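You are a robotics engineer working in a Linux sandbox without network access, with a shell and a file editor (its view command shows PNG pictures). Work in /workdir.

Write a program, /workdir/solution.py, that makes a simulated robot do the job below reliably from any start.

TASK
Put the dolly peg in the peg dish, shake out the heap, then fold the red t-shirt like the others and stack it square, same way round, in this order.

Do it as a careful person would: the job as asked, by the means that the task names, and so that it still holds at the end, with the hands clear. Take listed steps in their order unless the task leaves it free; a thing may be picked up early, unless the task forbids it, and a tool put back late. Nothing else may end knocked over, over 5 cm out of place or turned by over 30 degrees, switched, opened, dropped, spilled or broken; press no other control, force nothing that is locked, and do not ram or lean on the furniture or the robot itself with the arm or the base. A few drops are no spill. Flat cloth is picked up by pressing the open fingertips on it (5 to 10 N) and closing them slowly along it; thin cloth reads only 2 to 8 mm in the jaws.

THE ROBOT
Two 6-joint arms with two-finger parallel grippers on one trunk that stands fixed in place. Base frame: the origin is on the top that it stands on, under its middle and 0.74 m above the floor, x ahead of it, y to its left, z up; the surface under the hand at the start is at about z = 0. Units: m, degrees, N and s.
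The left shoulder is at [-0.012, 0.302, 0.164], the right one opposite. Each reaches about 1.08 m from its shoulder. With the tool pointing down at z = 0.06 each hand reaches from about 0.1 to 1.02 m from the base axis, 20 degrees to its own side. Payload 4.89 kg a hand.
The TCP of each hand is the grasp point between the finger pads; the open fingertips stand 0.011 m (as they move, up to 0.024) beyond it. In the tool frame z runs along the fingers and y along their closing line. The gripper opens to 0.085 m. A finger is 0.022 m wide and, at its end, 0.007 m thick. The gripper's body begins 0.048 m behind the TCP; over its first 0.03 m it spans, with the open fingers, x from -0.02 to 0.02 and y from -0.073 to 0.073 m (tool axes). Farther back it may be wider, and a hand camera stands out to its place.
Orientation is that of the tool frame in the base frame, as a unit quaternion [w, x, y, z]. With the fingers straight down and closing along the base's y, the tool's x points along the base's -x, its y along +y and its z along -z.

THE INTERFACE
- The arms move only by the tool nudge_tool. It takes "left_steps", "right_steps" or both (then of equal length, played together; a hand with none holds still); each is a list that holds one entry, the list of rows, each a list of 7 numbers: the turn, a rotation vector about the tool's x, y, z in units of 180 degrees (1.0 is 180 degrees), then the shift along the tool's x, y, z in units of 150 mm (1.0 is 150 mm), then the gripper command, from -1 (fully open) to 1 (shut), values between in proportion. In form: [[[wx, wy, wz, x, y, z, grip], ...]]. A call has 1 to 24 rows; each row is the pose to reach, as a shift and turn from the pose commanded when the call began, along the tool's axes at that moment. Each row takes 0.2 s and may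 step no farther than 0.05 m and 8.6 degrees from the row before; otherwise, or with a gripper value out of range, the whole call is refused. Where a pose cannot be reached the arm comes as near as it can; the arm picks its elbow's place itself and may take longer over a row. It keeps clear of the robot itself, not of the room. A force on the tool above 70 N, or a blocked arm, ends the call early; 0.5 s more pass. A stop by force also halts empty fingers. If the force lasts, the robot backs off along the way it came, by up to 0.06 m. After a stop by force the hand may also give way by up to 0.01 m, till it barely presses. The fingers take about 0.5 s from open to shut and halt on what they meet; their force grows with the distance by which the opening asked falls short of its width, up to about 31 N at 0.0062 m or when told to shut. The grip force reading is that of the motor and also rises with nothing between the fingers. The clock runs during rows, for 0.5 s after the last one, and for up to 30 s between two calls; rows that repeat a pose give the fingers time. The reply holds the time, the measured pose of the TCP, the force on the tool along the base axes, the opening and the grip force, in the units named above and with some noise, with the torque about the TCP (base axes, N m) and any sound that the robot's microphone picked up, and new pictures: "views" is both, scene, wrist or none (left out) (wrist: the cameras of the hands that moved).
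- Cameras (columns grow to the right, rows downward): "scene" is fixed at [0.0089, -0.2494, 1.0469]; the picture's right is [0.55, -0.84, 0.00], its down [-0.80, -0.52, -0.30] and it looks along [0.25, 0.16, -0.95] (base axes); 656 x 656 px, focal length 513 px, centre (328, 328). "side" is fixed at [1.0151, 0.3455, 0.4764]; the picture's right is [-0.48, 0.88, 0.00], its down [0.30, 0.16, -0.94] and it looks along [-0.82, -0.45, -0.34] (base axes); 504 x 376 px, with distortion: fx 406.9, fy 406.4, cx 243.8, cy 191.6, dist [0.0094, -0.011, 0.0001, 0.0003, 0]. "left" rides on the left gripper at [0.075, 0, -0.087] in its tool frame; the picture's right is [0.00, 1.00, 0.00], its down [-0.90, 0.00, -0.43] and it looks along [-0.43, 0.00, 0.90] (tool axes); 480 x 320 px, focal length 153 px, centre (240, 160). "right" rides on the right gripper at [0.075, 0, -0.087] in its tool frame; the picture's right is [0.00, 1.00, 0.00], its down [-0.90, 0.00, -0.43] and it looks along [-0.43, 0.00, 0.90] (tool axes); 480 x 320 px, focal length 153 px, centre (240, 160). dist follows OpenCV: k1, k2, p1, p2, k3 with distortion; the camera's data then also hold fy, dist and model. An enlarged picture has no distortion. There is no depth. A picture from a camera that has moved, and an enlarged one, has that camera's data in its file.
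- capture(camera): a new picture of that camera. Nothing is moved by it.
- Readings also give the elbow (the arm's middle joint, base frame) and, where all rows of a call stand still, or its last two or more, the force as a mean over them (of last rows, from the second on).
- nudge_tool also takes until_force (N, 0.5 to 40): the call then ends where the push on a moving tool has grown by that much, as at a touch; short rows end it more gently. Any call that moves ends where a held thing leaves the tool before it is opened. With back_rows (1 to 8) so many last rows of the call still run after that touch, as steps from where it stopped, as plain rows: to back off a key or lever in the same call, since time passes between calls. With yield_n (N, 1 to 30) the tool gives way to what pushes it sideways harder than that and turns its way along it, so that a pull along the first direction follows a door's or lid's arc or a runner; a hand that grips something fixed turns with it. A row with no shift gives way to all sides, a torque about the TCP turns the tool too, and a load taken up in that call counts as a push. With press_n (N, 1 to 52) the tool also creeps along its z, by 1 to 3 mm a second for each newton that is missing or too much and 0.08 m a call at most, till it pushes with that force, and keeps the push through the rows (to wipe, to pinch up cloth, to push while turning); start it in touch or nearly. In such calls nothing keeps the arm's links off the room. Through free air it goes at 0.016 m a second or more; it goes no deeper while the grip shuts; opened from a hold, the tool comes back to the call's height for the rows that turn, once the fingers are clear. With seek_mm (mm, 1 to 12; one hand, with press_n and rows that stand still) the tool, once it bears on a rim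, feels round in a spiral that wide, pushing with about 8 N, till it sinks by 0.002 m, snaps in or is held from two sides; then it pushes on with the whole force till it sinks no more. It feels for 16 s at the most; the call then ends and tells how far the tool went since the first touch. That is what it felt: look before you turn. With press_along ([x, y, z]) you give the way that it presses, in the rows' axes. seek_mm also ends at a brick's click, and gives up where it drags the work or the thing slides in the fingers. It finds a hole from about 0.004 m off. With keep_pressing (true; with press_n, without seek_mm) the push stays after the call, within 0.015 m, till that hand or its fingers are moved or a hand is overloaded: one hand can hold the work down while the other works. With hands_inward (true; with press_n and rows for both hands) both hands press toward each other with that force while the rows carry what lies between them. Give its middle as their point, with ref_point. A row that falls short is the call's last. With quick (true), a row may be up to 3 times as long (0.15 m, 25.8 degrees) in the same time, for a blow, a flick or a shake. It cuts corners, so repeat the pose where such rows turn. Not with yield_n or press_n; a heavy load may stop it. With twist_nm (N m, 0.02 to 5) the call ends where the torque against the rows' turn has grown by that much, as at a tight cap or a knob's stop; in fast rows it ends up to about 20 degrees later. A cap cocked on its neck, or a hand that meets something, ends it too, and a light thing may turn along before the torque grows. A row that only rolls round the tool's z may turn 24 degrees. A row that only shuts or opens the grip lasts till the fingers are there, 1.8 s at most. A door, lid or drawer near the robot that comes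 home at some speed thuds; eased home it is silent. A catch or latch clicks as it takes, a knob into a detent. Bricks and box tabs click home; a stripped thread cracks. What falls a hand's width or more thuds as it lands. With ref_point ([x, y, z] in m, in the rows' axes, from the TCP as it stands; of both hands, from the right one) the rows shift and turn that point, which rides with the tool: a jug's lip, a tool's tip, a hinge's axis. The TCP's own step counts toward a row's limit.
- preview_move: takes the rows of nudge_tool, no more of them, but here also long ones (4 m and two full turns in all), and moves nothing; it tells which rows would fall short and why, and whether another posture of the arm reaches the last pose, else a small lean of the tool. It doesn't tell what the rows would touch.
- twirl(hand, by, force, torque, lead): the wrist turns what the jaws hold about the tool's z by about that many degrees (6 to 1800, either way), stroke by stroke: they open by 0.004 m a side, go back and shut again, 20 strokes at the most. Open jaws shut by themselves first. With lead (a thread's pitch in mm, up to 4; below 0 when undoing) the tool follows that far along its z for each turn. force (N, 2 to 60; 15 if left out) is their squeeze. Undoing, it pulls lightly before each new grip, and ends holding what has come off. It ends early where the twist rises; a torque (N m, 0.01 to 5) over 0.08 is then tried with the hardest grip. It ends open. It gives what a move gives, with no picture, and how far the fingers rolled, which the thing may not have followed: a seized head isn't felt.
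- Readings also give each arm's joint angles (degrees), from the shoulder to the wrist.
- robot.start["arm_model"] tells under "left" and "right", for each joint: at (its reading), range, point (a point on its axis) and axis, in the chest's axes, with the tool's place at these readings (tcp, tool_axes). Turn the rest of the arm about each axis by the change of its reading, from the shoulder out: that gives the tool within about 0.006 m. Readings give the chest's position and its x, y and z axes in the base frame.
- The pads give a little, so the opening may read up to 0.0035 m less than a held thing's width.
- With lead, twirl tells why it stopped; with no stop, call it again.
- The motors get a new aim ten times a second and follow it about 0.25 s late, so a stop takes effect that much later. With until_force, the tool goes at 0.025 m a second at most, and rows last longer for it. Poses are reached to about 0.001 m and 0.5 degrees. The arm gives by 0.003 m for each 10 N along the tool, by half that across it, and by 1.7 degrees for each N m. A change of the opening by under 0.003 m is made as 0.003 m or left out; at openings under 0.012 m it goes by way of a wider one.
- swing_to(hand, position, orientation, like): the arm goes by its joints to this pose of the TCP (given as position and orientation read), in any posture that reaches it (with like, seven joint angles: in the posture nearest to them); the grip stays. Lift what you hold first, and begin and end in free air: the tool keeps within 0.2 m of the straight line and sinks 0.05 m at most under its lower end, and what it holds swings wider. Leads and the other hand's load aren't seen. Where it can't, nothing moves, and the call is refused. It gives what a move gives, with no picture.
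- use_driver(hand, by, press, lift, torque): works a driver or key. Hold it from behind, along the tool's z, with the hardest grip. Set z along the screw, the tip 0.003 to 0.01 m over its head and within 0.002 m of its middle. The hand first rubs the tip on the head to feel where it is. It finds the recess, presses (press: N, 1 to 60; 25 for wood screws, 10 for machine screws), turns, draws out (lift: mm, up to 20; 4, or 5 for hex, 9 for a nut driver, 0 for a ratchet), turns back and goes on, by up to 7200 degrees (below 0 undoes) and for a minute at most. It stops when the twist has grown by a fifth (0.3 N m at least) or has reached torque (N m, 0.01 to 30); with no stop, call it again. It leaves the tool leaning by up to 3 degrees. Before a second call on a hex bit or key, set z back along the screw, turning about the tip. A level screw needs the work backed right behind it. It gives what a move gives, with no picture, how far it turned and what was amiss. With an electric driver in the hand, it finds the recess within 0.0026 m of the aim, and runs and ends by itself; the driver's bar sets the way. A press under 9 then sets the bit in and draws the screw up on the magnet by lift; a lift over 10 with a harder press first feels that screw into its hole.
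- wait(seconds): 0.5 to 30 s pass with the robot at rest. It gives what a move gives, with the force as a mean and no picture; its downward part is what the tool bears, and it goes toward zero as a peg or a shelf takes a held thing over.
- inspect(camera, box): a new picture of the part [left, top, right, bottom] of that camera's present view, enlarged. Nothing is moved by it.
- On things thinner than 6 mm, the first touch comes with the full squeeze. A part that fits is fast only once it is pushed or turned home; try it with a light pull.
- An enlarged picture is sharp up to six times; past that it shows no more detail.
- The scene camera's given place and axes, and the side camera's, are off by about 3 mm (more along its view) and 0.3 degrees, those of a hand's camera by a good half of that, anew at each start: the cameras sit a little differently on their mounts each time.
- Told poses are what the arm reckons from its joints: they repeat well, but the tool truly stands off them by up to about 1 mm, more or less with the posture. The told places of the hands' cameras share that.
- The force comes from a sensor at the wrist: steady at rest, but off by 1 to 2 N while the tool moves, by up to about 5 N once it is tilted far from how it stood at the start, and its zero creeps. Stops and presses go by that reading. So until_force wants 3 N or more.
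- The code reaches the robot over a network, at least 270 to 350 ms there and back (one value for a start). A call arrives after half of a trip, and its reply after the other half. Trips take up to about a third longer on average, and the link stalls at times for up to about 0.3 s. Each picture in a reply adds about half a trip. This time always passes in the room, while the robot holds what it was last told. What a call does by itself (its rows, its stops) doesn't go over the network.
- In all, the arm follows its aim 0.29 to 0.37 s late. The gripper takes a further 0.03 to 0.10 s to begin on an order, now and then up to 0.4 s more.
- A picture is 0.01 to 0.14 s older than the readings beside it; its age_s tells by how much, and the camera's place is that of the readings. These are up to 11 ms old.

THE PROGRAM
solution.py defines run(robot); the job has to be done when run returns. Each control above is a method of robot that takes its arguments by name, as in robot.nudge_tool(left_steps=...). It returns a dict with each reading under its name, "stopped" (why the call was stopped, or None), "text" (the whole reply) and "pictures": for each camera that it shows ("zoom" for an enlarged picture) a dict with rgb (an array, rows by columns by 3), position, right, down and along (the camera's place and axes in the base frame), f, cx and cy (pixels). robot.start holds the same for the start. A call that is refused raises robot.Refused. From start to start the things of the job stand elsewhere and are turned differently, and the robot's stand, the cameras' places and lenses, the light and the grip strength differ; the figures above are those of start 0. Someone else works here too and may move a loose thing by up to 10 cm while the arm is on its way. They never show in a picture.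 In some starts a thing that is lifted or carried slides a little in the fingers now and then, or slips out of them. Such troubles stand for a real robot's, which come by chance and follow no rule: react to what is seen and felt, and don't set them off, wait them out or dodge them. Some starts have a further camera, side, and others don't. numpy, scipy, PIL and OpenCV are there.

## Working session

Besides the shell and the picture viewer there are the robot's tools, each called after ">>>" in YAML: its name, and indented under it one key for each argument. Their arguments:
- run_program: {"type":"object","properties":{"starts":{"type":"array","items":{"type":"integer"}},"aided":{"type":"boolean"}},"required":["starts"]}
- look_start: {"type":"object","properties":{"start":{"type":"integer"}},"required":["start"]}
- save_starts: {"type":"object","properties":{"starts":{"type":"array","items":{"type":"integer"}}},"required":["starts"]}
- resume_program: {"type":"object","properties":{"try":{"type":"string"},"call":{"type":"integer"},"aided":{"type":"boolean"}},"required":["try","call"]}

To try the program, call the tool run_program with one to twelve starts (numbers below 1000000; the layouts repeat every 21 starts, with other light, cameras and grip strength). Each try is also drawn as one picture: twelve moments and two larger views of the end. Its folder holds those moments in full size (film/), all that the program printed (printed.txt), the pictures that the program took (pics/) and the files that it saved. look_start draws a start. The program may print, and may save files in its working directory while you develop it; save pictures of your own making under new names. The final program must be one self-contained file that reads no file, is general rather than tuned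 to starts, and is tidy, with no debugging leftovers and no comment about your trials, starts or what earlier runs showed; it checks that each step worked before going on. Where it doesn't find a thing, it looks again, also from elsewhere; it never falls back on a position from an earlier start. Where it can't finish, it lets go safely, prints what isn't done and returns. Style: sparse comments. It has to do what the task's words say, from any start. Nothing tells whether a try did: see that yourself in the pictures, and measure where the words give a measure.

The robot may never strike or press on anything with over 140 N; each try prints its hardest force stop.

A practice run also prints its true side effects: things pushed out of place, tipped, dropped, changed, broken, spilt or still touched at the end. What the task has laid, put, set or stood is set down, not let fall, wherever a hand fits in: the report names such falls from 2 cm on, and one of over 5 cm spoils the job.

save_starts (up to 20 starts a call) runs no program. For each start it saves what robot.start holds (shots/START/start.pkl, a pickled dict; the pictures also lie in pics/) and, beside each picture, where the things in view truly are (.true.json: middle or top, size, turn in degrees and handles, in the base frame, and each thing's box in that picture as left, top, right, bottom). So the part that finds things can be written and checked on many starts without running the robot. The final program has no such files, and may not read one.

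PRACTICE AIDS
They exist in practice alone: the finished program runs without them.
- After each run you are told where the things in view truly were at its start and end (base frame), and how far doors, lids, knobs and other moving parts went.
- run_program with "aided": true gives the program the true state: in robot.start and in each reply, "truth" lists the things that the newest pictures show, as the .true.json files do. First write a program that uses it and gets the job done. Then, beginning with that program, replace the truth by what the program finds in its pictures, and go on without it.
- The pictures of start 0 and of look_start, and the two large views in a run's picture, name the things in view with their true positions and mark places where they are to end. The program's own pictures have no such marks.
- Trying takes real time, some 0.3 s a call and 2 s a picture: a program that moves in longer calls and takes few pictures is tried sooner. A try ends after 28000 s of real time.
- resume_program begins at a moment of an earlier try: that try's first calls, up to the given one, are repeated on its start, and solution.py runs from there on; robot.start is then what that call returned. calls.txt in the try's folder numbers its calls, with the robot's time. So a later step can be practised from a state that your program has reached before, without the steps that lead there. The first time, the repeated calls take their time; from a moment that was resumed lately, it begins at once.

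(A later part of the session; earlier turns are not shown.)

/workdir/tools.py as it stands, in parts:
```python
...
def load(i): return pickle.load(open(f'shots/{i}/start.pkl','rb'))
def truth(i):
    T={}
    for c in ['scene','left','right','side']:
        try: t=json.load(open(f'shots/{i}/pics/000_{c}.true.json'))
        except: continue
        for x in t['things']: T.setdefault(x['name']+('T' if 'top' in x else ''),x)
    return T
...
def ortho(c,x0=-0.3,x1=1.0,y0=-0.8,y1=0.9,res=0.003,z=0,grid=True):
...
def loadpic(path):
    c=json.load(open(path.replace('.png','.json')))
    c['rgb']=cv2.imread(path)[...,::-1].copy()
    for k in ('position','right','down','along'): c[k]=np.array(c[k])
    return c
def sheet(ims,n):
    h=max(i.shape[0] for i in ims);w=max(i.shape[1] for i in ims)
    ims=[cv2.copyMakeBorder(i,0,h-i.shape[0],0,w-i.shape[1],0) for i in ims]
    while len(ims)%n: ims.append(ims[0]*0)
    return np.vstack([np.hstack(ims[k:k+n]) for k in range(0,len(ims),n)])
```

```bash
cd /workdir; cat src/x_var.py src/x_util.py src/e5.py; cat tools.py sh.py grid.py
```

```text
VAR = {(0.4787, 0.4035, 0.3492): 0, (0.4992, 0.3995, 0.2962): 1, (0.6043, 0.3969, 0.2674): 2, (0.561, 0.3305, 0.3299): 3, (0.4684, 0.3737, 0.3088): 4, (0.4658, 0.3726, 0.3668): 5, (0.5131, 0.3079, 0.2843): 6, (0.5176, 0.4545, 0.3403): 7, (0.5758, 0.4275, 0.3452): 8, (0.6315, 0.4372, 0.3543): 9, (0.5581, 0.3857, 0.3237): 10, (0.5435, 0.321, 0.3698): 11}
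import time
def project(c, P):
    d = np.asarray(P, float) - c['position']
    z = d @ c['along']
    return np.stack([c['cx'] + c['f'] * (d @ c['right']) / z, c['cy'] + c['f'] * (d @ c['down']) / z], -1)

def on_plane(c, uv, z=0.0):
    uv = np.asarray(uv, float)
    d = np.asarray(c['along']) + (uv[..., :1] + .5 - c['cx']) / c['f'] * np.asarray(c['right']) + (uv[..., 1:] + .5 - c['cy']) / c['f'] * np.asarray(c['down'])
    return c['position'] + d * (z - c['position'][2]) / d[..., 2:]

def red(rgb):
    x = cv2.GaussianBlur(rgb, (0, 0), 0.8).astype(np.float32) + 4
    r, g, b = x[..., 0], x[..., 1], x[..., 2]
    m = (r > 1.55 * g) & (r > 1.45 * b) & ((g - b) < 0.2 * (r - b))
    n, lab, st, _ = cv2.connectedComponentsWithStats(m.astype(np.uint8))
    return lab == 1 + np.argmax(st[1:, 4]) if n > 1 else m

class Exp:
    def __init__(s, robot):
        s.robot = robot; s.a = Arms(robot); s.t0 = time.time()
        s.k = VAR.get(tuple(robot.start['left_position']), 0)
        print('variant', s.k)
    def log(s, t):
        a = s.a
        sh = [x for x in a.now.get('truth', []) if x['name'] == 'red t-shirt']
        print(t, 'real %.0f' % (time.time() - s.t0), 'sim', a.now['time_s'], *[(a.place(h).round(3).tolist(), a.force(h).tolist(), a.opening(h)) for h in HANDS])
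        if sh: print('     ', sh[0]['own_corners'], sh[0]['neck'], sh[0]['lies_open'], sh[0]['top_z'])
    def T(s):
        return {t['name']: t for t in s.a.now['truth'] if 'centre' in t}
    def pts(s, pic):
        v, u = np.nonzero(red(pic['rgb']))
        return on_plane(pic, np.c_[u, v], 0.005)[:, :2]
    def look(s, tag=''):
        a = s.a
        a.go({'left': [pose([0.55, 0.62], 0.3, 20, a.aim['left'][6])], 'right': [pose([0.5, -0.3], 0.3, 20, a.aim['right'][6])]})
        pic = s.robot.start['pictures']['scene']
        uv = project(pic, [[x, y, 0] for x in (0.12, 0.75) for y in (-0.12, 0.58)])
        lo, hi = np.clip(uv.min(0), 0, 655), np.clip(uv.max(0), 0, 655)
        z = a.call('inspect', camera='scene', box=[int(v) for v in (*lo, *hi)])['pictures']['zoom']
        for h in HANDS: a.true_up(h)
        s.log('look ' + tag)
        return s.pts(z)
    def yaw(s, h, xy, d, near=None):
        near = s.a.arm[h].easy_yaw(xy) if near is None else near
        return near + wrap(heading(d) - 90 - near, 180)
    def pinch(s, spec, opening=0.035, clear=0.012, press=7):
        a = s.a
        a.go({h: [pose(p, 0.11, y, opening), pose(p, tip_reach(opening) + clear, y, opening)] for h, (p, y) in spec.items()})
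        n = int(clear / 0.003) + 1
        a.play({h: [a.aim[h]] * n + [changed(a.aim[h], opening=0)] for h in spec}, press_n=press)
        s.log('pinched')
    def tip(s, P, d, inset=0.016):
        t = P[np.argmax(P @ d)]
        o = unit(t - P[norm(P - t) < 0.04].mean(0))
        return t - o * inset, o
    def stretch(s, mid, line, z, start, most=0.6):
        a = s.a
        a.go({h: [changed(a.aim[h], z=0.12), changed(a.aim[h], mid + SIDE[h] * line * start / 2, z)] for h in HANDS}, rest=1)
        a.go({h: [changed(a.aim[h], mid + SIDE[h] * line * most / 2)] for h in HANDS}, until_force=4)
        w = norm(a.place('left') - a.place('right'))
        s.log('stretched %.3f' % w)
        return w

def run(robot):
    e = Exp(robot); a = e.a; k = e.k
    P = e.look('heap')
    c = P.mean(0)
    far, near = np.array([0.38, -0.02]), np.array([0.5, 0.51])
    line = unit(near - far)
    for n in range(2):
        if n == 0 and k % 4 == 0:
            p = c + [0.01 * (k / 4 - 1), 0]
            a.go({'left': [pose(p, 0.2, 20 * k - 80, 0.04), pose(p, 0.08, 20 * k - 80, 0.04), pose(p, 0.08, 20 * k - 80, 0)]})
            e.log('top')
        else:
            p, o = e.tip(P, towards(-150 + 22 * k) if n == 0 else -line)
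            e.pinch({'left': (p, e.yaw('left', p, across(o)))}, clear=0.03 if n == 0 else 0.015)
        q = a.aim['left']
        top = 0.48 if n == 0 else 0.58
        start = far + line * (0.1 if n == 0 else 0.02)
        a.go({'left': [changed(q, z=0.2), changed(q, start, top, yaw=-30)]})
        e.log('hang')
        q = a.aim['left']
        a.go({'left': [changed(q, start + line * 0.1, top - 0.1), changed(q, near, 0.035), changed(q, near, 0.035, opening=0.04), changed(q, near + line * 0.02, 0.15, opening=0.04)]})
        P = e.look('hung %d' % n)
    mid, line = np.array([0.45, 0.23]), np.array([0, 1.])
    for n in range(2):
        if n == 0:
            spots = {h: e.tip(P, SIDE[h] * unit(near - far)) for h in HANDS}
        else:
            K = np.array(e.T()['red t-shirt']['own_corners'])[:, :2]
            free = [i for i in range(4) if abs(K[i][0] - 0.27) > 0.05 or abs(K[i][1] - 0.23) < 0.18]
            i = max(free, key=lambda i: K[i][0])
            pair = sorted([K[i], K[i ^ 1]], key=lambda p: -p[1])
            print('pair', i, pair)
            spots = {}
            for h, t in zip(HANDS, pair):
                o = unit(t - P[norm(P - t) < 0.04].mean(0))
                spots[h] = (t - 0.016 * o, o)
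        e.pinch({h: (p, e.yaw(h, p, across(o))) for h, (p, o) in spots.items()}, clear=0.015)
        w = e.stretch(mid, line, 0.45, min(norm(spots['left'][0] - spots['right'][0]) * 0.95, 0.44))
        w -= 0.015
        at = lambda x, z, w=w, **kw: {h: changed(a.aim[h], [x, 0.23 + SIDE[h] * w / 2], z, **kw) for h in HANDS}
        if k % 3 == 0:
            seq = [at(0.45, z) for z in [0.45, .33, .33, .47, .47, .33, .33, .47, .47]]
        elif k % 3 == 1:
            seq = [at(x, 0.45) for x in [0.45, .57, .45, .33, .45, .57, .45, .33, .45]]
        else:
            seq = [at(0.45, z, ww) for z, ww in [(.45, w), (.45, w * .6), (.45, w * .6), (.5, w), (.4, w), (.4, w * .6), (.4, w * .6), (.5, w), (.45, w)]]
        a.play({h: [s[h] for s in seq] for h in HANDS}, quick=True)
        e.log('shaken')
        a.call('capture', camera='side')
        end = 0.27 if n == 0 else 0.25
        seq = [at(0.68, 0.44), at(0.66, 0.38), at(end, 0.035), at(end, 0.035, opening=0.04), at(end - 0.01, 0.15, opening=0.04)]
        a.go({h: [s[h] for s in seq] for h in HANDS})
        P = e.look('laid %d' % n)
import pickle,json,numpy as np,cv2
def load(i): return pickle.load(open(f'shots/{i}/start.pkl','rb'))
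def truth(i):
    T={}
    for c in ['scene','left','right','side']:
        try: t=json.load(open(f'shots/{i}/pics/000_{c}.true.json'))
        except: continue
        for x in t['things']: T.setdefault(x['name']+('T' if 'top' in x else ''),x)
    return T
def proj(c,P):
    d=np.asarray(P,float)-np.asarray(c['position'])
    z=d@np.asarray(c['along'])
    return np.stack([c['cx']+c['f']*(d@np.asarray(c['right']))/z,c['cy']+c.get('fy',c['f'])*(d@np.asarray(c['down']))/z],-1)
def ortho(c,x0=-0.3,x1=1.0,y0=-0.8,y1=0.9,res=0.003,z=0,grid=True):
    xs=np.arange(x1,x0,-res);ys=np.arange(y1,y0,-res)
    X,Y=np.meshgrid(xs,ys,indexing='ij')
    uv=proj(c,np.stack([X,Y,X*0+z],-1)).astype(np.float32)
    im=cv2.remap(np.ascontiguousarray(c['rgb'][...,::-1]),uv[...,0]-.5,uv[...,1]-.5,cv2.INTER_LINEAR)
    if grid:
        for x in np.arange(np.ceil(x0*10)/10,x1,.1):
            for y in np.arange(np.ceil(y0*10)/10,y1,.1):
                cv2.circle(im,(int((y1-y)/res),int((x1-x)/res)),1 if abs(x)>.01 and abs(y)>.01 else 2,(255,255,255),-1)
    return im
def loadpic(path):
    c=json.load(open(path.replace('.png','.json')))
    c['rgb']=cv2.imread(path)[...,::-1].copy()
    for k in ('position','right','down','along'): c[k]=np.array(c[k])
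    return c
def sheet(ims,n):
    h=max(i.shape[0] for i in ims);w=max(i.shape[1] for i in ims)
    ims=[cv2.copyMakeBorder(i,0,h-i.shape[0],0,w-i.shape[1],0) for i in ims]
    while len(ims)%n: ims.append(ims[0]*0)
    return np.vstack([np.hstack(ims[k:k+n]) for k in range(0,len(ims),n)])
import sys,glob,cv2
from tools import *
# sh.py run pattern ncol scale
run,pat=sys.argv[1],sys.argv[2]; n=int(sys.argv[3]); h=int(sys.argv[4])
fs=[]
for r in run.split(','):
    g=[]
    for p in pat.split(','): g+=glob.glob(f'runs/{r}/{p}')
    fs+=sorted(g)
ims=[]
for f in fs:
    im=cv2.imread(f); s=h/max(im.shape[:2]); im=cv2.resize(im,None,fx=s,fy=s,interpolation=cv2.INTER_AREA)
    cv2.putText(im,f.split('/')[1].split('start')[-1]+':'+f.split('/')[-1][:-4],(3,14),0,.5,(0,255,255),1); ims.append(im)
cv2.imwrite('v/a.jpg',sheet(ims,n),[1,90]); print(len(ims))
import sys,glob
from tools import *
# grid.py runprefix pattern cols res [x0 x1 y0 y1] [index slice]
pre,pat,n,res=sys.argv[1],sys.argv[2],int(sys.argv[3]),float(sys.argv[4])
box=[float(v) for v in sys.argv[5].split(',')] if len(sys.argv)>5 else [.12,.75,-.12,.58]
sl=eval('np.s_['+sys.argv[6]+']') if len(sys.argv)>6 else np.s_[:]
ims=[]
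for r in sorted(glob.glob(f'runs/{pre}*'),key=lambda r:int(r.split('start')[1])):
    for f in np.array(sorted(glob.glob(f'{r}/pics/{pat}.png')))[sl]:
        im=ortho(loadpic(f),*box,res=res,grid=False)
        cv2.putText(im,r.split('start')[1]+':'+f.split('/')[-1][:3],(3,14),0,.5,(0,255,255),1); ims.append(im)
cv2.imwrite('v/a.jpg',sheet(ims,n),[1,90]); print(len(ims))
```

View /workdir/v/a.jpg

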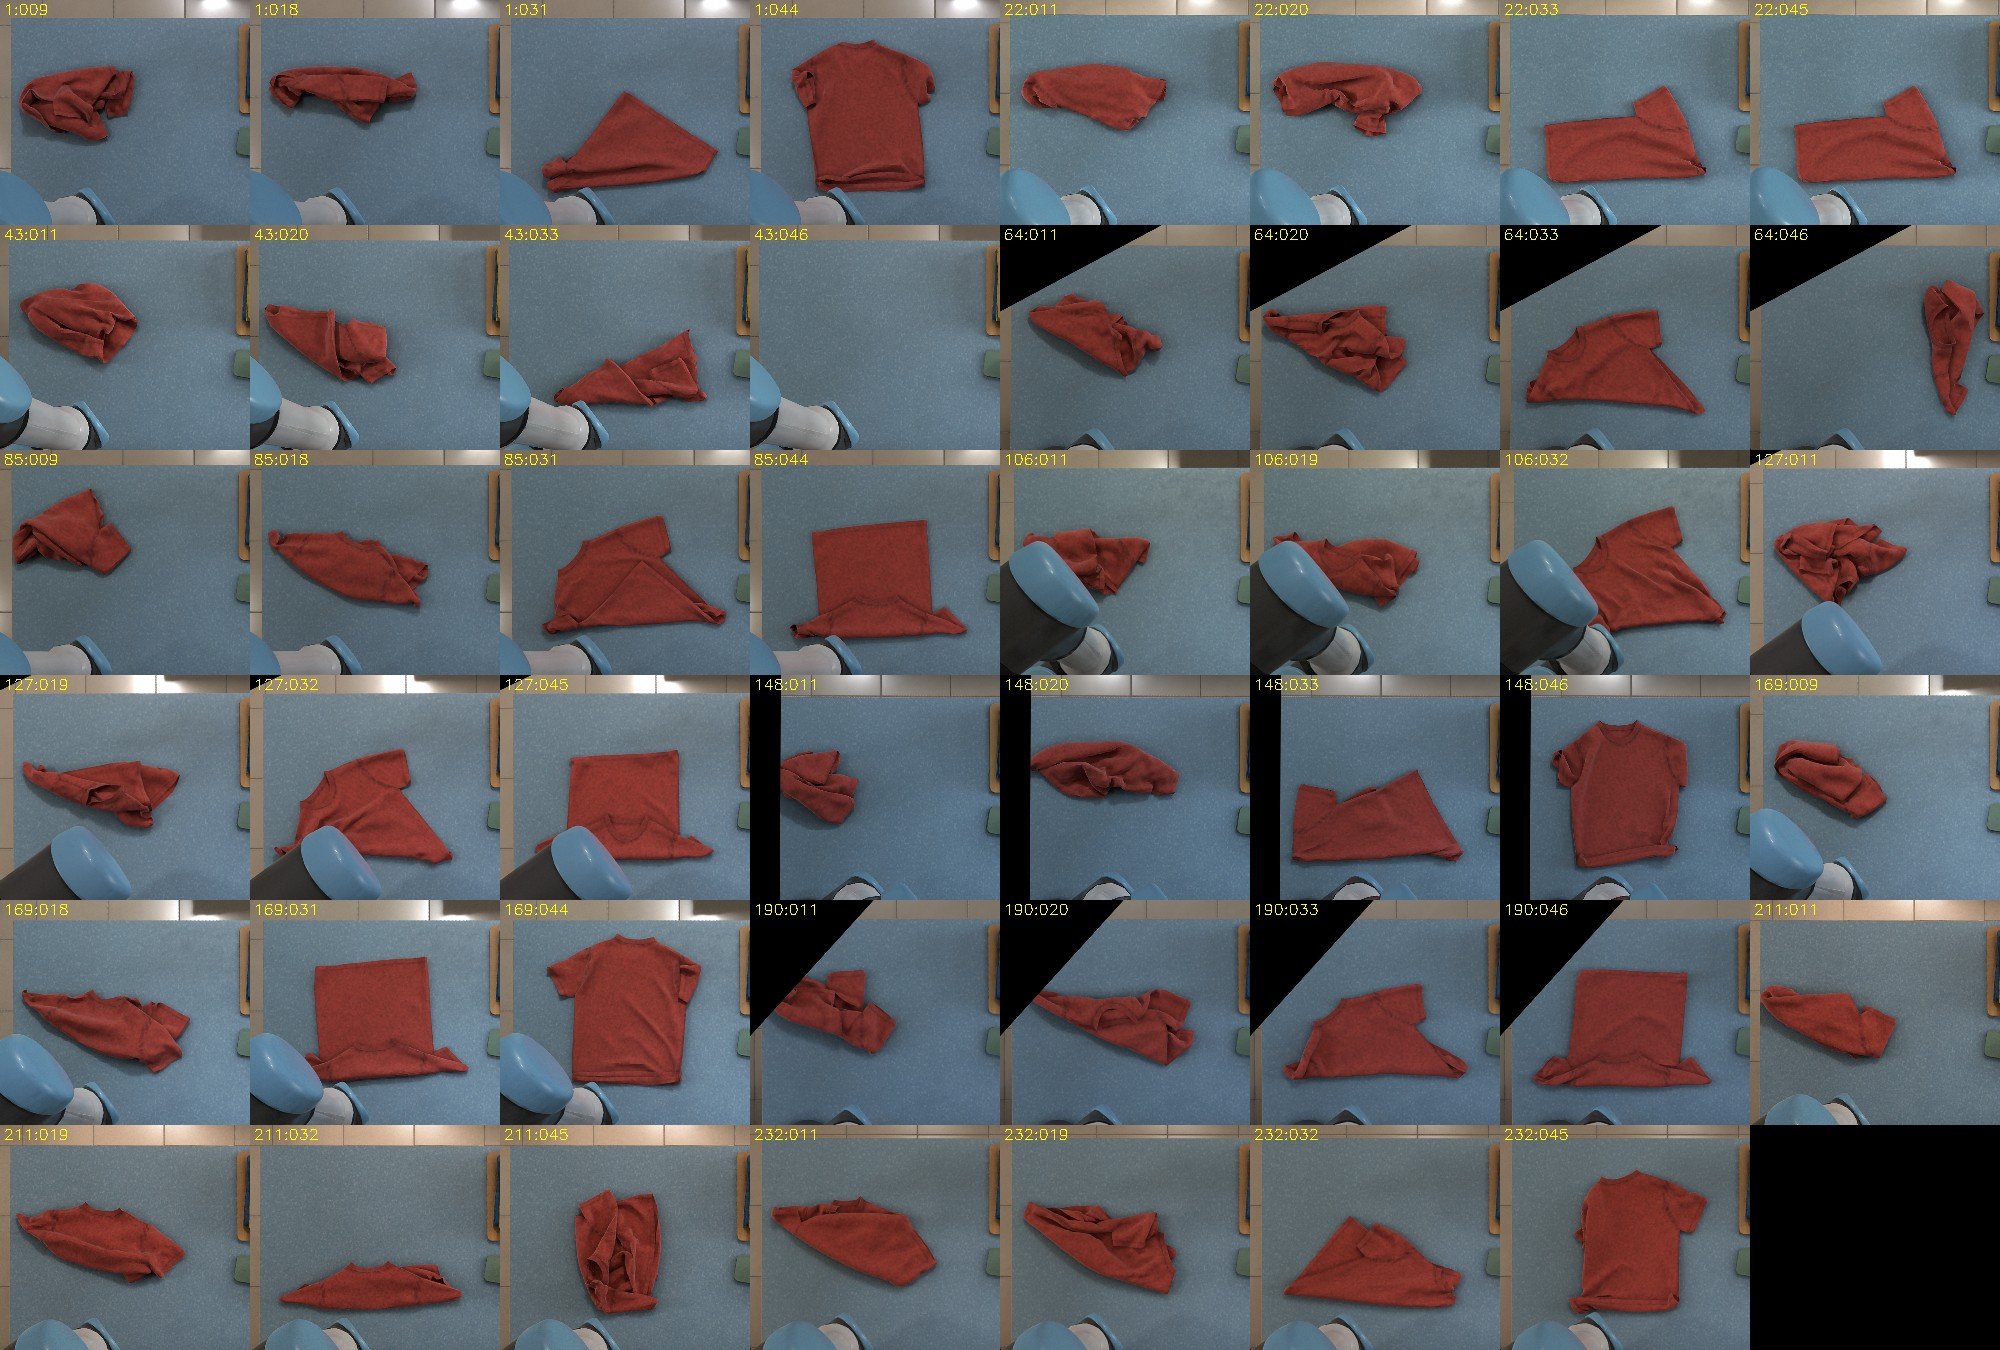

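View /workdir/start0/pics/000_scene.png

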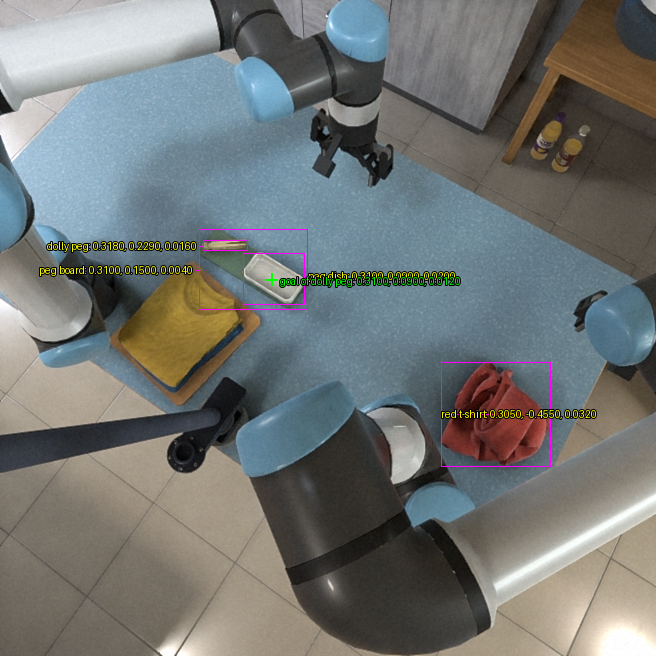

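```bash
cd /workdir; cat shots/1/pics/000_scene.true.json; ls runs/008_start1 runs/008_start1/pics; cat runs/008_start1/printed.txt
```

```text
{"time_s": 0.0, "things": [{"name": "dolly peg", "centre": [0.31, -0.331, 0.016], "size": [0.097, 0.016, 0.016], "yaw": -28.0, "tilt": 0, "foot_top_z": [0.008, 0.024], "box": [504, 318, 534, 361]}, {"name": "peg dish", "top": [0.308, -0.205, 0.012], "size": [0.119, 0.06], "yaw": 62.0}, {"name": "red t-shirt", "centre": [0.359, 0.355, 0.032], "corners": [[0.253, 0.312, 0.007], [0.437, 0.262, 0.003], [0.443, 0.395, 0.003], [0.325, 0.458, 0.011]], "top_z": 0.102, "own_corners": [[0.377, 0.361, 0.021], [0.358, 0.369, 0.001], [0.331, 0.298, 0.001], [0.349, 0.462, 0.007]], "lies_open": 0.2, "neck": [0.297, 0.367, 0.001], "box": [138, 249, 238, 348]}, {"name": "folded yellow t-shirt", "centre": [0.555, -0.202, 0.039], "size": [0.189, 0.229, 0.021], "yaw": 91.0, "tilt": 0, "foot_top_z": [0.029, 0.05], "box": [418, 163, 510, 270]}, {"name": "folded blue t-shirt", "centre": [0.556, -0.194, 0.018], "size": [0.189, 0.229, 0.021], "yaw": 89.0, "tilt": 0, "foot_top_z": [0.006, 0.03], "box": [412, 163, 484, 270]}, {"name": "linen board", "centre": [0.556, -0.197, 0.004], "size": [0.216, 0.246, 0.008], "yaw": 90.0, "tilt": 0, "foot_top_z": [0.0, 0.008], "box": [403, 160, 511, 281]}, {"name": "peg board", "centre": [0.337, -0.208, 0.004], "size": [0.251, 0.072, 0.008], "yaw": 81.0, "tilt": 0, "foot_top_z": [0.0, 0.008], "box": [396, 293, 521, 353]}, {"name": "peg dish", "centre": [0.308, -0.205, 0.02], "size": [0.125, 0.066, 0.024], "yaw": 62.0, "tilt": 0, "foot_top_z": [0.008, 0.032], "box": [426, 308, 492, 363]}]}runs/008_start1:
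calls.txt
film
film.png
pics
printed.txt
solution.py

runs/008_start1/pics:
000_left.json
000_left.png
000_right.json
000_right.png
000_scene.json
000_scene.png
000_side.json
000_side.png
002_zoom.json
002_zoom.png
009_zoom.json
009_zoom.png
018_zoom.json
018_zoom.png
027_side.json
027_side.png
031_zoom.json
031_zoom.png
040_side.json
040_side.png
044_zoom.json
044_zoom.png
variant 0
look heap real 3 sim 1.8 ([0.549, 0.621, 0.3], [0.1, -0.1, 0.7], 0.0853) ([0.5, -0.3, 0.3], [0.0, 0.1, 0.1], 0.0853)
      [[0.377, 0.361, 0.021], [0.358, 0.369, 0.001], [0.331, 0.298, 0.001], [0.349, 0.462, 0.007]] [0.297, 0.367, 0.001] 0.2 0.102
top real 66 sim 12.0 ([0.355, 0.356, 0.08], [-0.2, -0.2, 1.4], 0.0036) ([0.5, -0.3, 0.3], [0.3, -0.4, -0.2], 0.0853)
      [[0.377, 0.361, 0.018], [0.358, 0.369, 0.001], [0.331, 0.298, 0.001], [0.348, 0.462, 0.008]] [0.297, 0.367, 0.001] 0.2 0.085
hang real 97 sim 15.4 ([0.401, 0.078, 0.48], [-0.1, -0.3, -0.7], 0.0036) ([0.5, -0.3, 0.3], [0.3, -0.4, -0.1], 0.0853)
      [[0.338, 0.068, 0.316], [0.343, 0.03, 0.208], [0.447, 0.053, 0.115], [0.381, -0.007, 0.273]] [0.45, -0.002, 0.223] 0.13 0.47
look hung 0 real 137 sim 22.5 ([0.55, 0.621, 0.3], [0.0, -0.3, 0.3], 0.0408) ([0.5, -0.3, 0.3], [0.4, -0.2, -0.2], 0.0853)
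      [[0.388, 0.4, 0.002], [0.366, 0.28, 0.002], [0.465, 0.243, 0.001], [0.41, 0.312, 0.031]] [0.53, 0.251, 0.017] 0.31 0.063
pinched real 178 sim 29.8 ([0.472, 0.23, 0.028], [1.1, -0.2, 6.2], 0.0044) ([0.5, -0.3, 0.3], [0.1, -0.3, 0.0], 0.0853)
      [[0.388, 0.4, 0.002], [0.366, 0.28, 0.002], [0.466, 0.248, 0.001], [0.41, 0.312, 0.031]] [0.518, 0.251, 0.014] 0.3 0.063
hang real 230 sim 34.2 ([0.384, 0.0, 0.577], [0.2, 0.0, -0.4], 0.0044) ([0.5, -0.3, 0.3], [0.1, -0.5, -0.2], 0.0853)
      [[0.465, -0.029, 0.115], [0.33, -0.016, 0.267], [0.395, -0.004, 0.537], [0.429, -0.075, 0.278]] [0.407, -0.04, 0.54] 0.1 0.577
look hung 1 real 285 sim 41.9 ([0.549, 0.62, 0.298], [-0.3, -0.8, 0.1], 0.0403) ([0.5, -0.3, 0.3], [0.5, 0.1, -0.4], 0.0853)
      [[0.54, 0.139, 0.002], [0.402, 0.246, 0.01], [0.501, 0.488, 0.007], [0.513, 0.199, 0.038]] [0.505, 0.459, 0.044] 0.27 0.051
pinched real 369 sim 53.0 ([0.517, 0.509, 0.029], [-0.9, -0.5, 7.1], 0.0047) ([0.504, 0.131, 0.029], [-1.9, 0.8, 6.4], 0.0021)
      [[0.553, 0.141, 0.002], [0.401, 0.246, 0.009], [0.505, 0.484, 0.004], [0.518, 0.204, 0.034]] [0.495, 0.464, 0.039] 0.27 0.05
   STOP ["stopped in row 2 (left hand): the force on the tool changed by as much as was asked; the commanded pose now lies on the row's line, as far along as the tool got"]
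stretched 0.439 real 419 sim 59.1 ([0.449, 0.449, 0.447], [-0.2, -2.3, 0.0], 0.0044) ([0.449, 0.01, 0.447], [0.1, 1.5, -0.7], 0.0021)
      [[0.473, -0.018, 0.368], [0.451, 0.227, 0.208], [0.44, 0.428, 0.409], [0.427, 0.188, 0.264]] [0.419, 0.397, 0.421] 0.16 0.454
shaken real 441 sim 62.0 ([0.45, 0.442, 0.471], [-0.1, -1.5, -0.3], 0.0044) ([0.451, 0.017, 0.47], [0.0, 1.8, -0.9], 0.0021)
      [[0.479, -0.014, 0.393], [0.455, 0.23, 0.221], [0.44, 0.423, 0.433], [0.429, 0.194, 0.274]] [0.419, 0.395, 0.442] 0.16 0.478
look laid 0 real 498 sim 71.7 ([0.55, 0.62, 0.301], [-1.0, -0.2, 0.3], 0.0403) ([0.501, -0.3, 0.3], [0.1, 0.1, -0.6], 0.04)
      [[0.326, -0.028, 0.007], [0.493, 0.231, 0.013], [0.274, 0.42, 0.014], [0.419, 0.195, 0.001]] [0.253, 0.393, 0.002] 0.49 0.038
pair 1 [array([0.493, 0.231]), array([ 0.326, -0.028])]
pinched real 545 sim 82.8 ([0.478, 0.229, 0.026], [-0.7, 0.1, 6.2], 0.0021) ([0.326, -0.012, 0.026], [0.9, 0.8, 6.8], 0.0036)
      [[0.329, -0.03, 0.007], [0.493, 0.231, 0.013], [0.274, 0.42, 0.014], [0.419, 0.195, 0.001]] [0.253, 0.393, 0.002] 0.48 0.038
   STOP ["stopped in row 1 (right hand): the force on the tool changed by as much as was asked; the commanded pose now lies on the row's line, as far along as the tool got"]
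stretched 0.320 real 575 sim 88.4 ([0.449, 0.389, 0.447], [-0.1, -2.5, -0.4], 0.0021) ([0.448, 0.069, 0.446], [-0.9, 3.3, -0.6], 0.0036)
      [[0.451, 0.051, 0.427], [0.464, 0.391, 0.434], [0.44, 0.397, 0.099], [0.406, 0.09, 0.089]] [0.458, 0.272, 0.029] 0.12 0.434
shaken real 589 sim 91.3 ([0.451, 0.383, 0.47], [0.2, -1.7, 0.1], 0.0021) ([0.45, 0.076, 0.471], [0.7, 2.0, -0.6], 0.0036)
      [[0.453, 0.059, 0.451], [0.466, 0.386, 0.456], [0.446, 0.404, 0.118], [0.391, 0.097, 0.112]] [0.448, 0.258, 0.044] 0.13 0.456
look laid 1 real 639 sim 101.2 ([0.551, 0.621, 0.3], [-0.5, -0.6, 0.3], 0.04) ([0.5, -0.301, 0.3], [-0.6, 0.5, -0.2], 0.0403)
      [[0.247, 0.09, 0.027], [0.249, 0.39, 0.018], [0.544, 0.419, 0.02], [0.519, 0.087, 0.001]] [0.626, 0.282, 0.002] 0.86 0.029
```

```bash
cd /workdir; cat > t1.py <<'E'
from tools import *
ims=[]
for f in ['008_start22/pics/033','008_start169/pics/044','008_start148/pics/046','008_start85/pics/044','008_start64/pics/033','008_start232/pics/045']:
    c=loadpic('runs/'+f+'_zoom.png')
    im=ortho(c,0.17,0.72,-0.08,0.55,res=0.001,z=0.003,grid=False)
    im=np.clip(im*1.5,0,255).astype(np.uint8)
    for k in range(0,640,50):
        for j in range(0,560,50): cv2.circle(im,(k,j),1,(255,255,255),-1)
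    ims.append(im)
cv2.imwrite('v/a.jpg',sheet(ims,3),[1,92])
s=load(1); print(s['arm_model']['left']['range'], s['arm_model']['left']['at'])
E
python3 t1.py
```

```text
[[-170.0, 170.0], [-95.0, 112.0], [0.0, 0.0], [2.0, 164.0], [-66.0, 273.0], [-170.0, 170.0], [-175.0, 175.0]] [-16.39, -12.87, 0.0, 100.97, 88.05, 90.04, -16.38]
```

View /workdir/v/a.jpg

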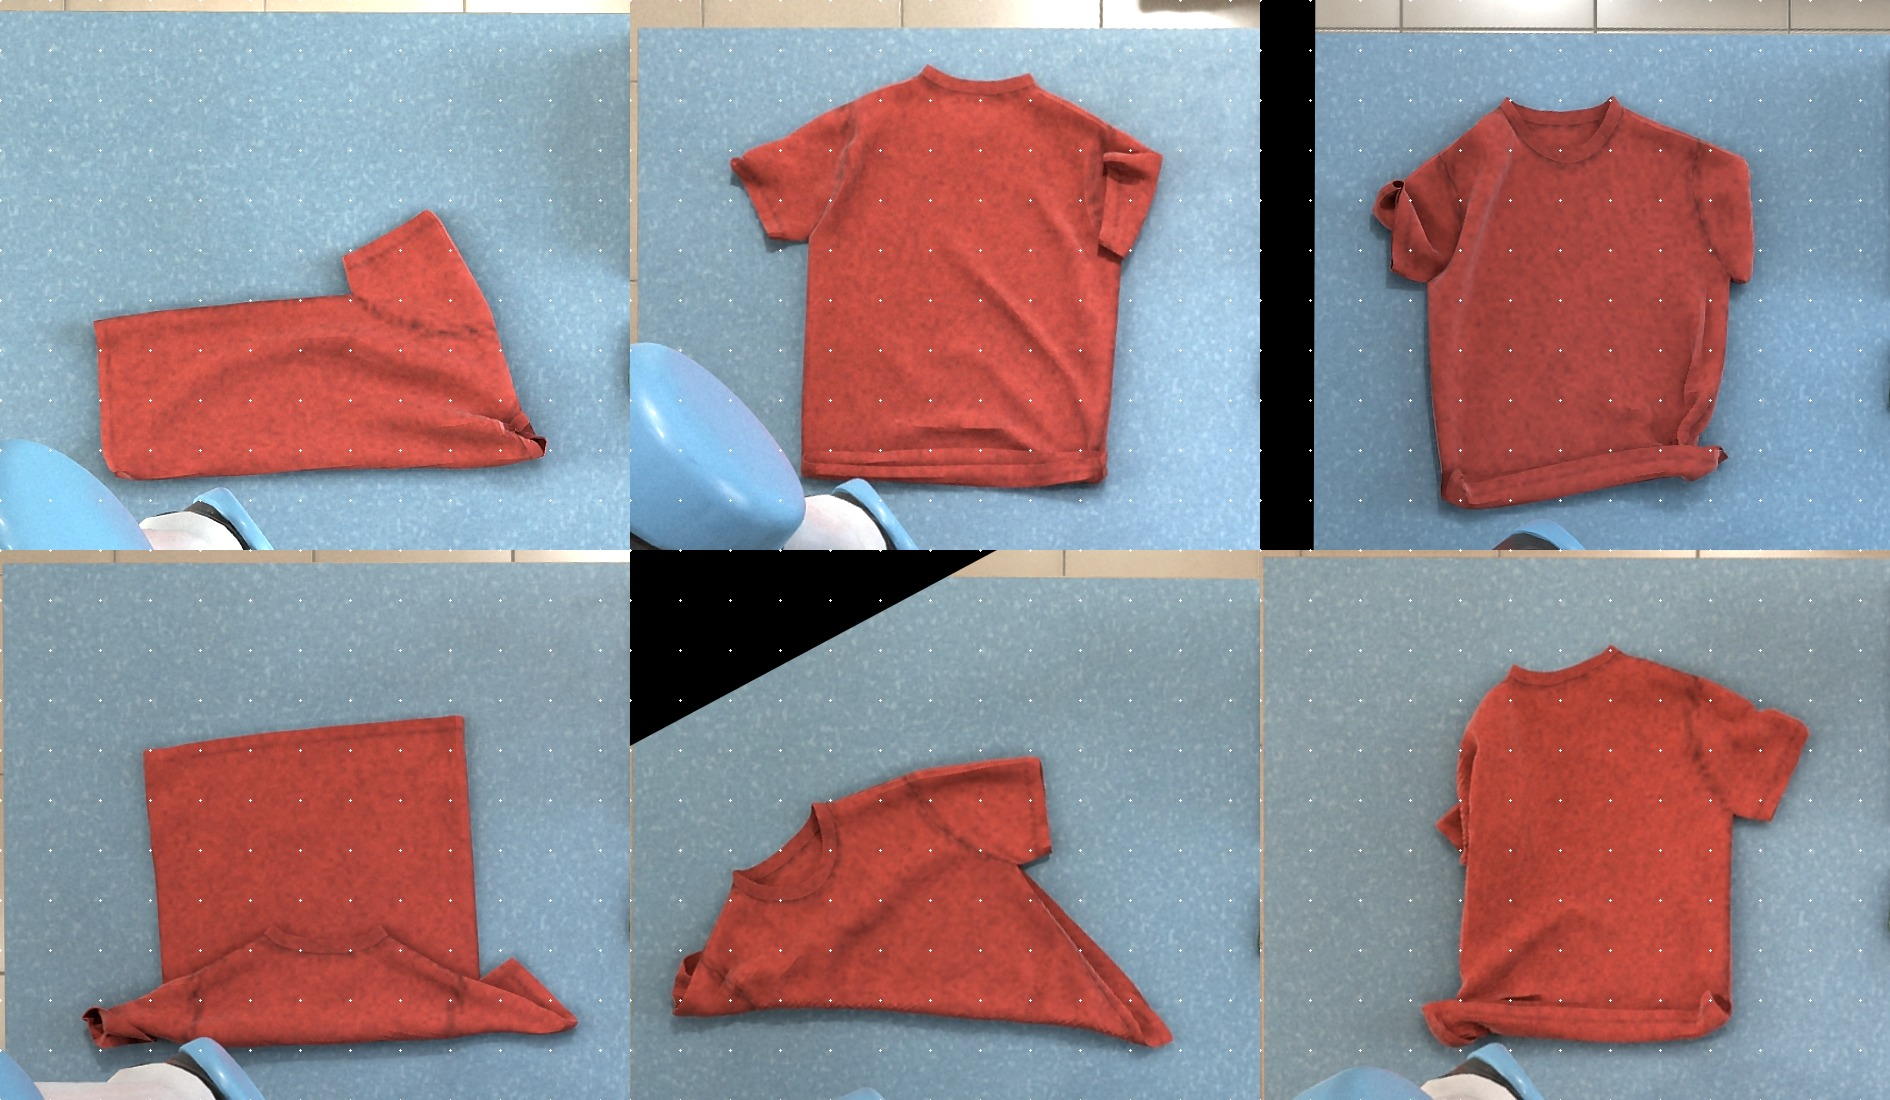

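View /workdir/shots/1/pics/000_left.png

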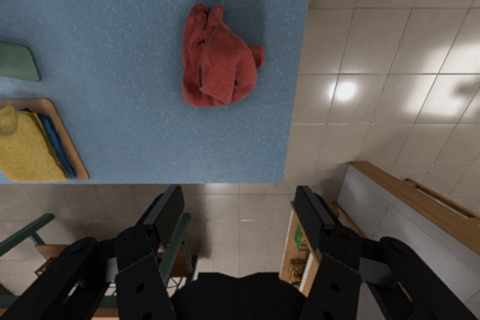

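```bash
cd /workdir; cat > t1.py <<'E'
from tools import *
ims=[]
for i in range(21):
    s=load(i); T=truth(i)
    x0,x1,y0,y1,res=-0.3,1.05,-0.95,0.95,0.005
    im=ortho(s['pictures']['scene'],x0,x1,y0,y1,res=res,grid=False)
    for h in ('left','right'):
        c=dict(s['pictures'][h]); r=c['rgb'].copy(); r[180:]=0; c['rgb']=r
        w=ortho(c,x0,x1,y0,y1,res=res,grid=False)
        m=cv2.erode((w.sum(2)>0).astype(np.uint8),np.ones((3,3)))>0
        xs=np.arange(x1,x0,-res);ys=np.arange(y1,y0,-res); X,Y=np.meshgrid(xs,ys,indexing='ij')
        m&=(np.abs(Y-c['position'][1])<0.45)
        im[m]=w[m]
    P=lambda x,y:(int((y1-y)/res),int((x1-x)/res))
    for sy in (1,-1):
        cv2.circle(im,P(0.06,0.42*sy),int(0.30/res),(0,255,255),1); cv2.circle(im,P(0.06,0.42*sy),int(0.89/res),(0,255,0),1); cv2.circle(im,P(0.06,0.42*sy),int(0.08/res),(0,0,255),1)
    cv2.circle(im,P(0,0),4,(0,0,255),-1)
    cv2.putText(im,str(i),(3,20),0,.7,(0,255,255),2)
    ims.append(im)
cv2.imwrite('v/a.jpg',sheet(ims,5),[1,88])
E
python3 t1.py
```

```text
(no output)
```

View /workdir/v/a.jpg

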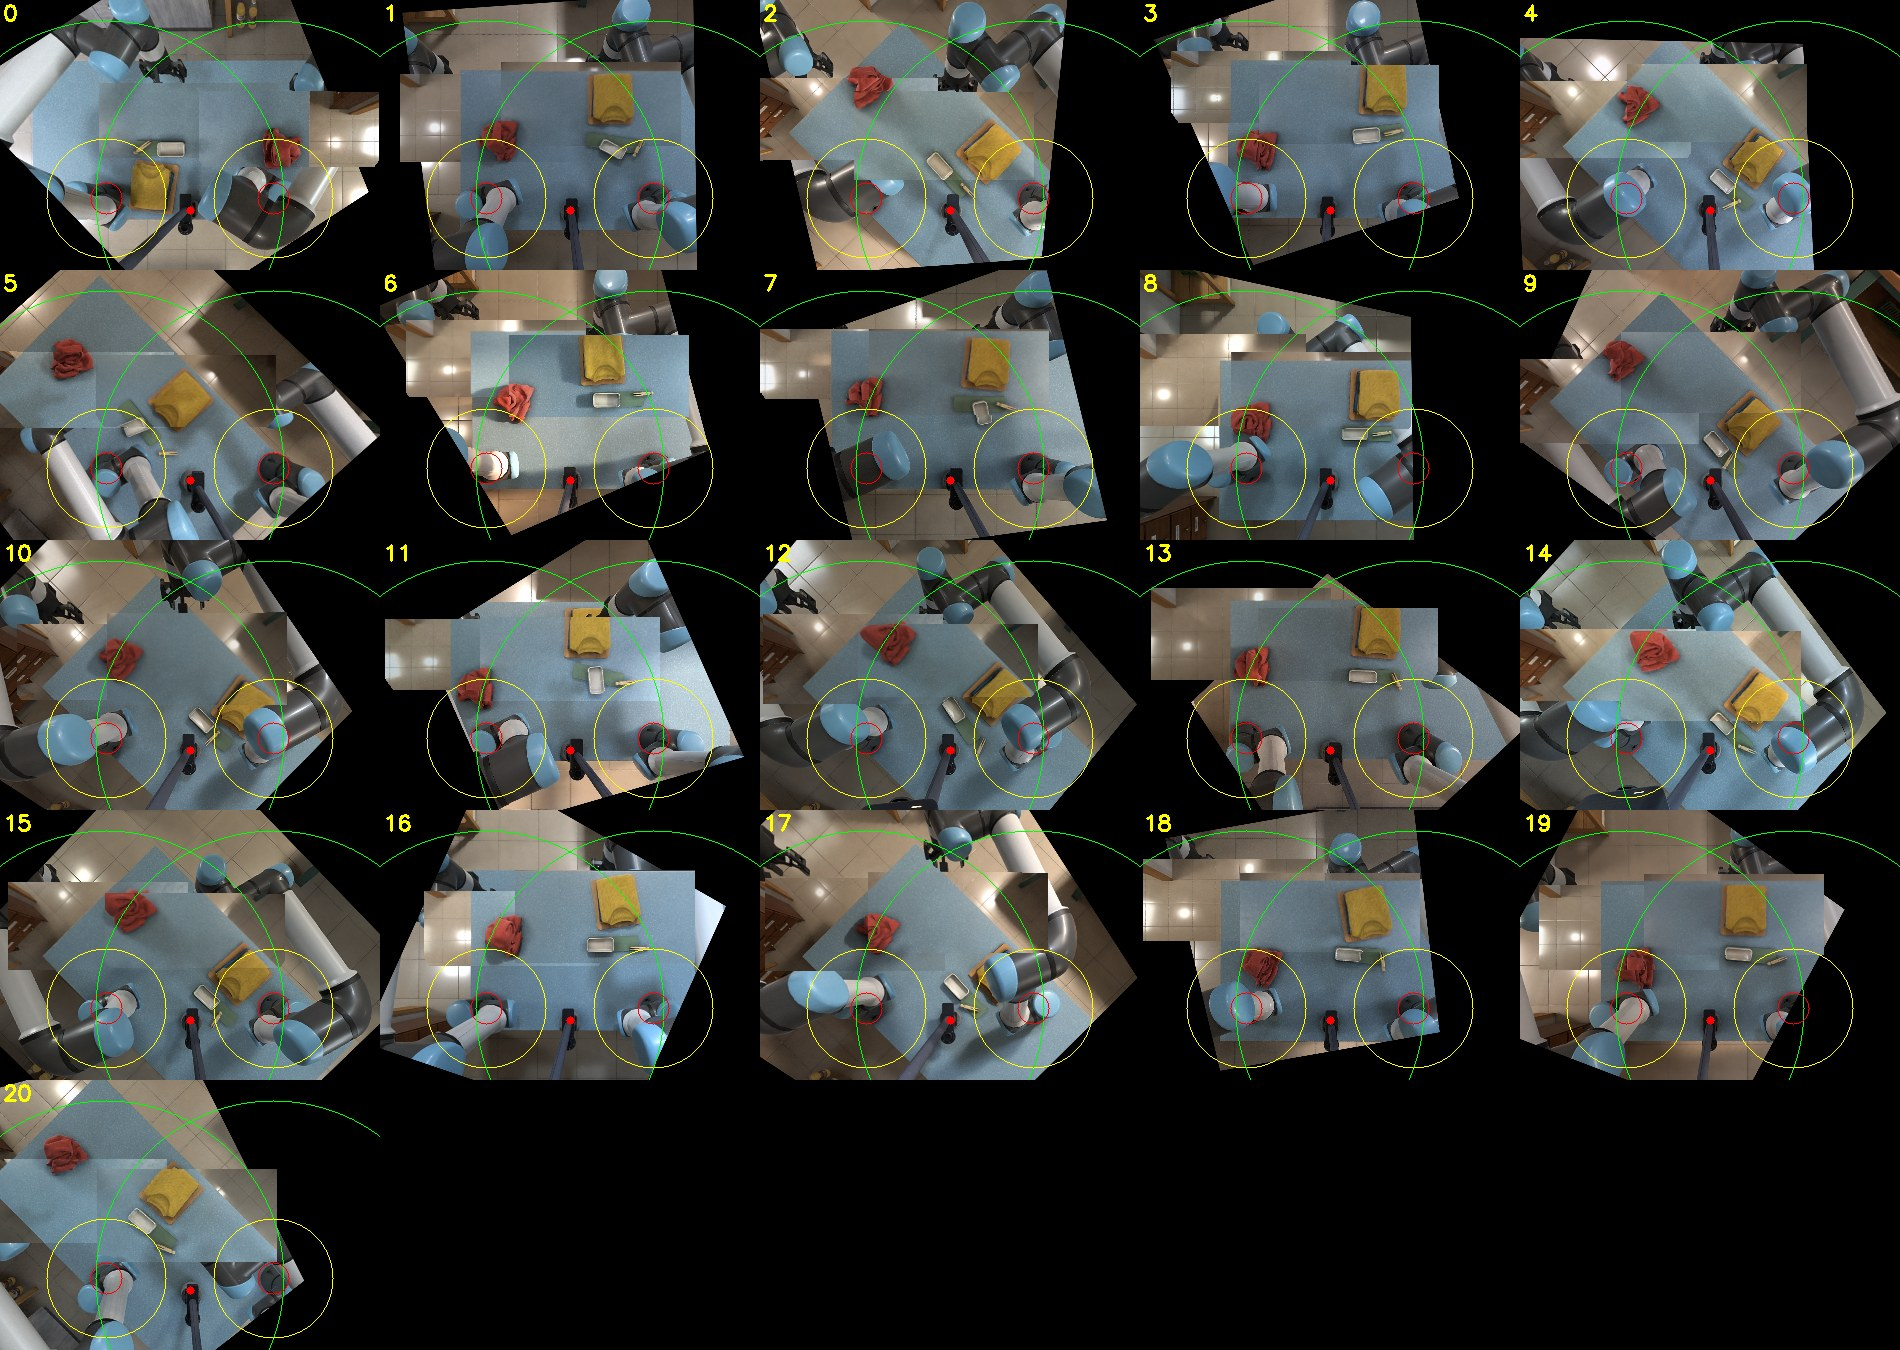

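```bash
cd /workdir; ls runs/008_start169/film runs/008_start169/pics runs/003_start1/pics runs/004_start1/pics | head -120; python3 sh.py 008_start169,008_start148,008_start1,008_start85 'pics/0[234]*side.png' 4 500
```

```text
runs/003_start1/pics:
000_left.json
000_left.png
000_right.json
000_right.png
000_scene.json
000_scene.png
000_side.json
000_side.png
002_scene.json
002_scene.png
003_zoom.json
003_zoom.png
004_zoom.json
004_zoom.png
005_zoom.json
005_zoom.png
009_left.json
009_left.png
009_scene.json
009_scene.png
010_side.json
010_side.png
011_right.json
011_right.png
012_zoom.json
012_zoom.png

runs/004_start1/pics:
000_left.json
000_left.png
000_right.json
000_right.png
000_scene.json
000_scene.png
000_side.json
000_side.png
001_scene.json
001_scene.png
004_left.json
004_left.png
004_scene.json
004_scene.png
005_side.json
005_side.png
006_scene.json
006_scene.png
007_side.json
007_side.png
008_left.json
008_left.png
008_right.json
008_right.png
008_scene.json
008_scene.png
013_left.json
013_left.png
013_right.json
013_right.png
013_scene.json
013_scene.png
014_side.json
014_side.png
015_left.json
015_left.png
015_right.json
015_right.png
015_scene.json
015_scene.png

runs/008_start169/film:
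00_0s.png
01_8s.png
02_24s.png
03_31s.png
04_40s.png
05_47s.png
06_58s.png
07_64s.png
08_71s.png
09_78s.png
10_93s.png
11_97s.png

runs/008_start169/pics:
000_left.json
000_left.png
000_right.json
000_right.png
000_scene.json
000_scene.png
000_side.json
000_side.png
002_zoom.json
002_zoom.png
009_zoom.json
009_zoom.png
018_zoom.json
018_zoom.png
027_side.json
027_side.png
031_zoom.json
031_zoom.png
040_side.json
040_side.png
044_zoom.json
044_zoom.png
8
```

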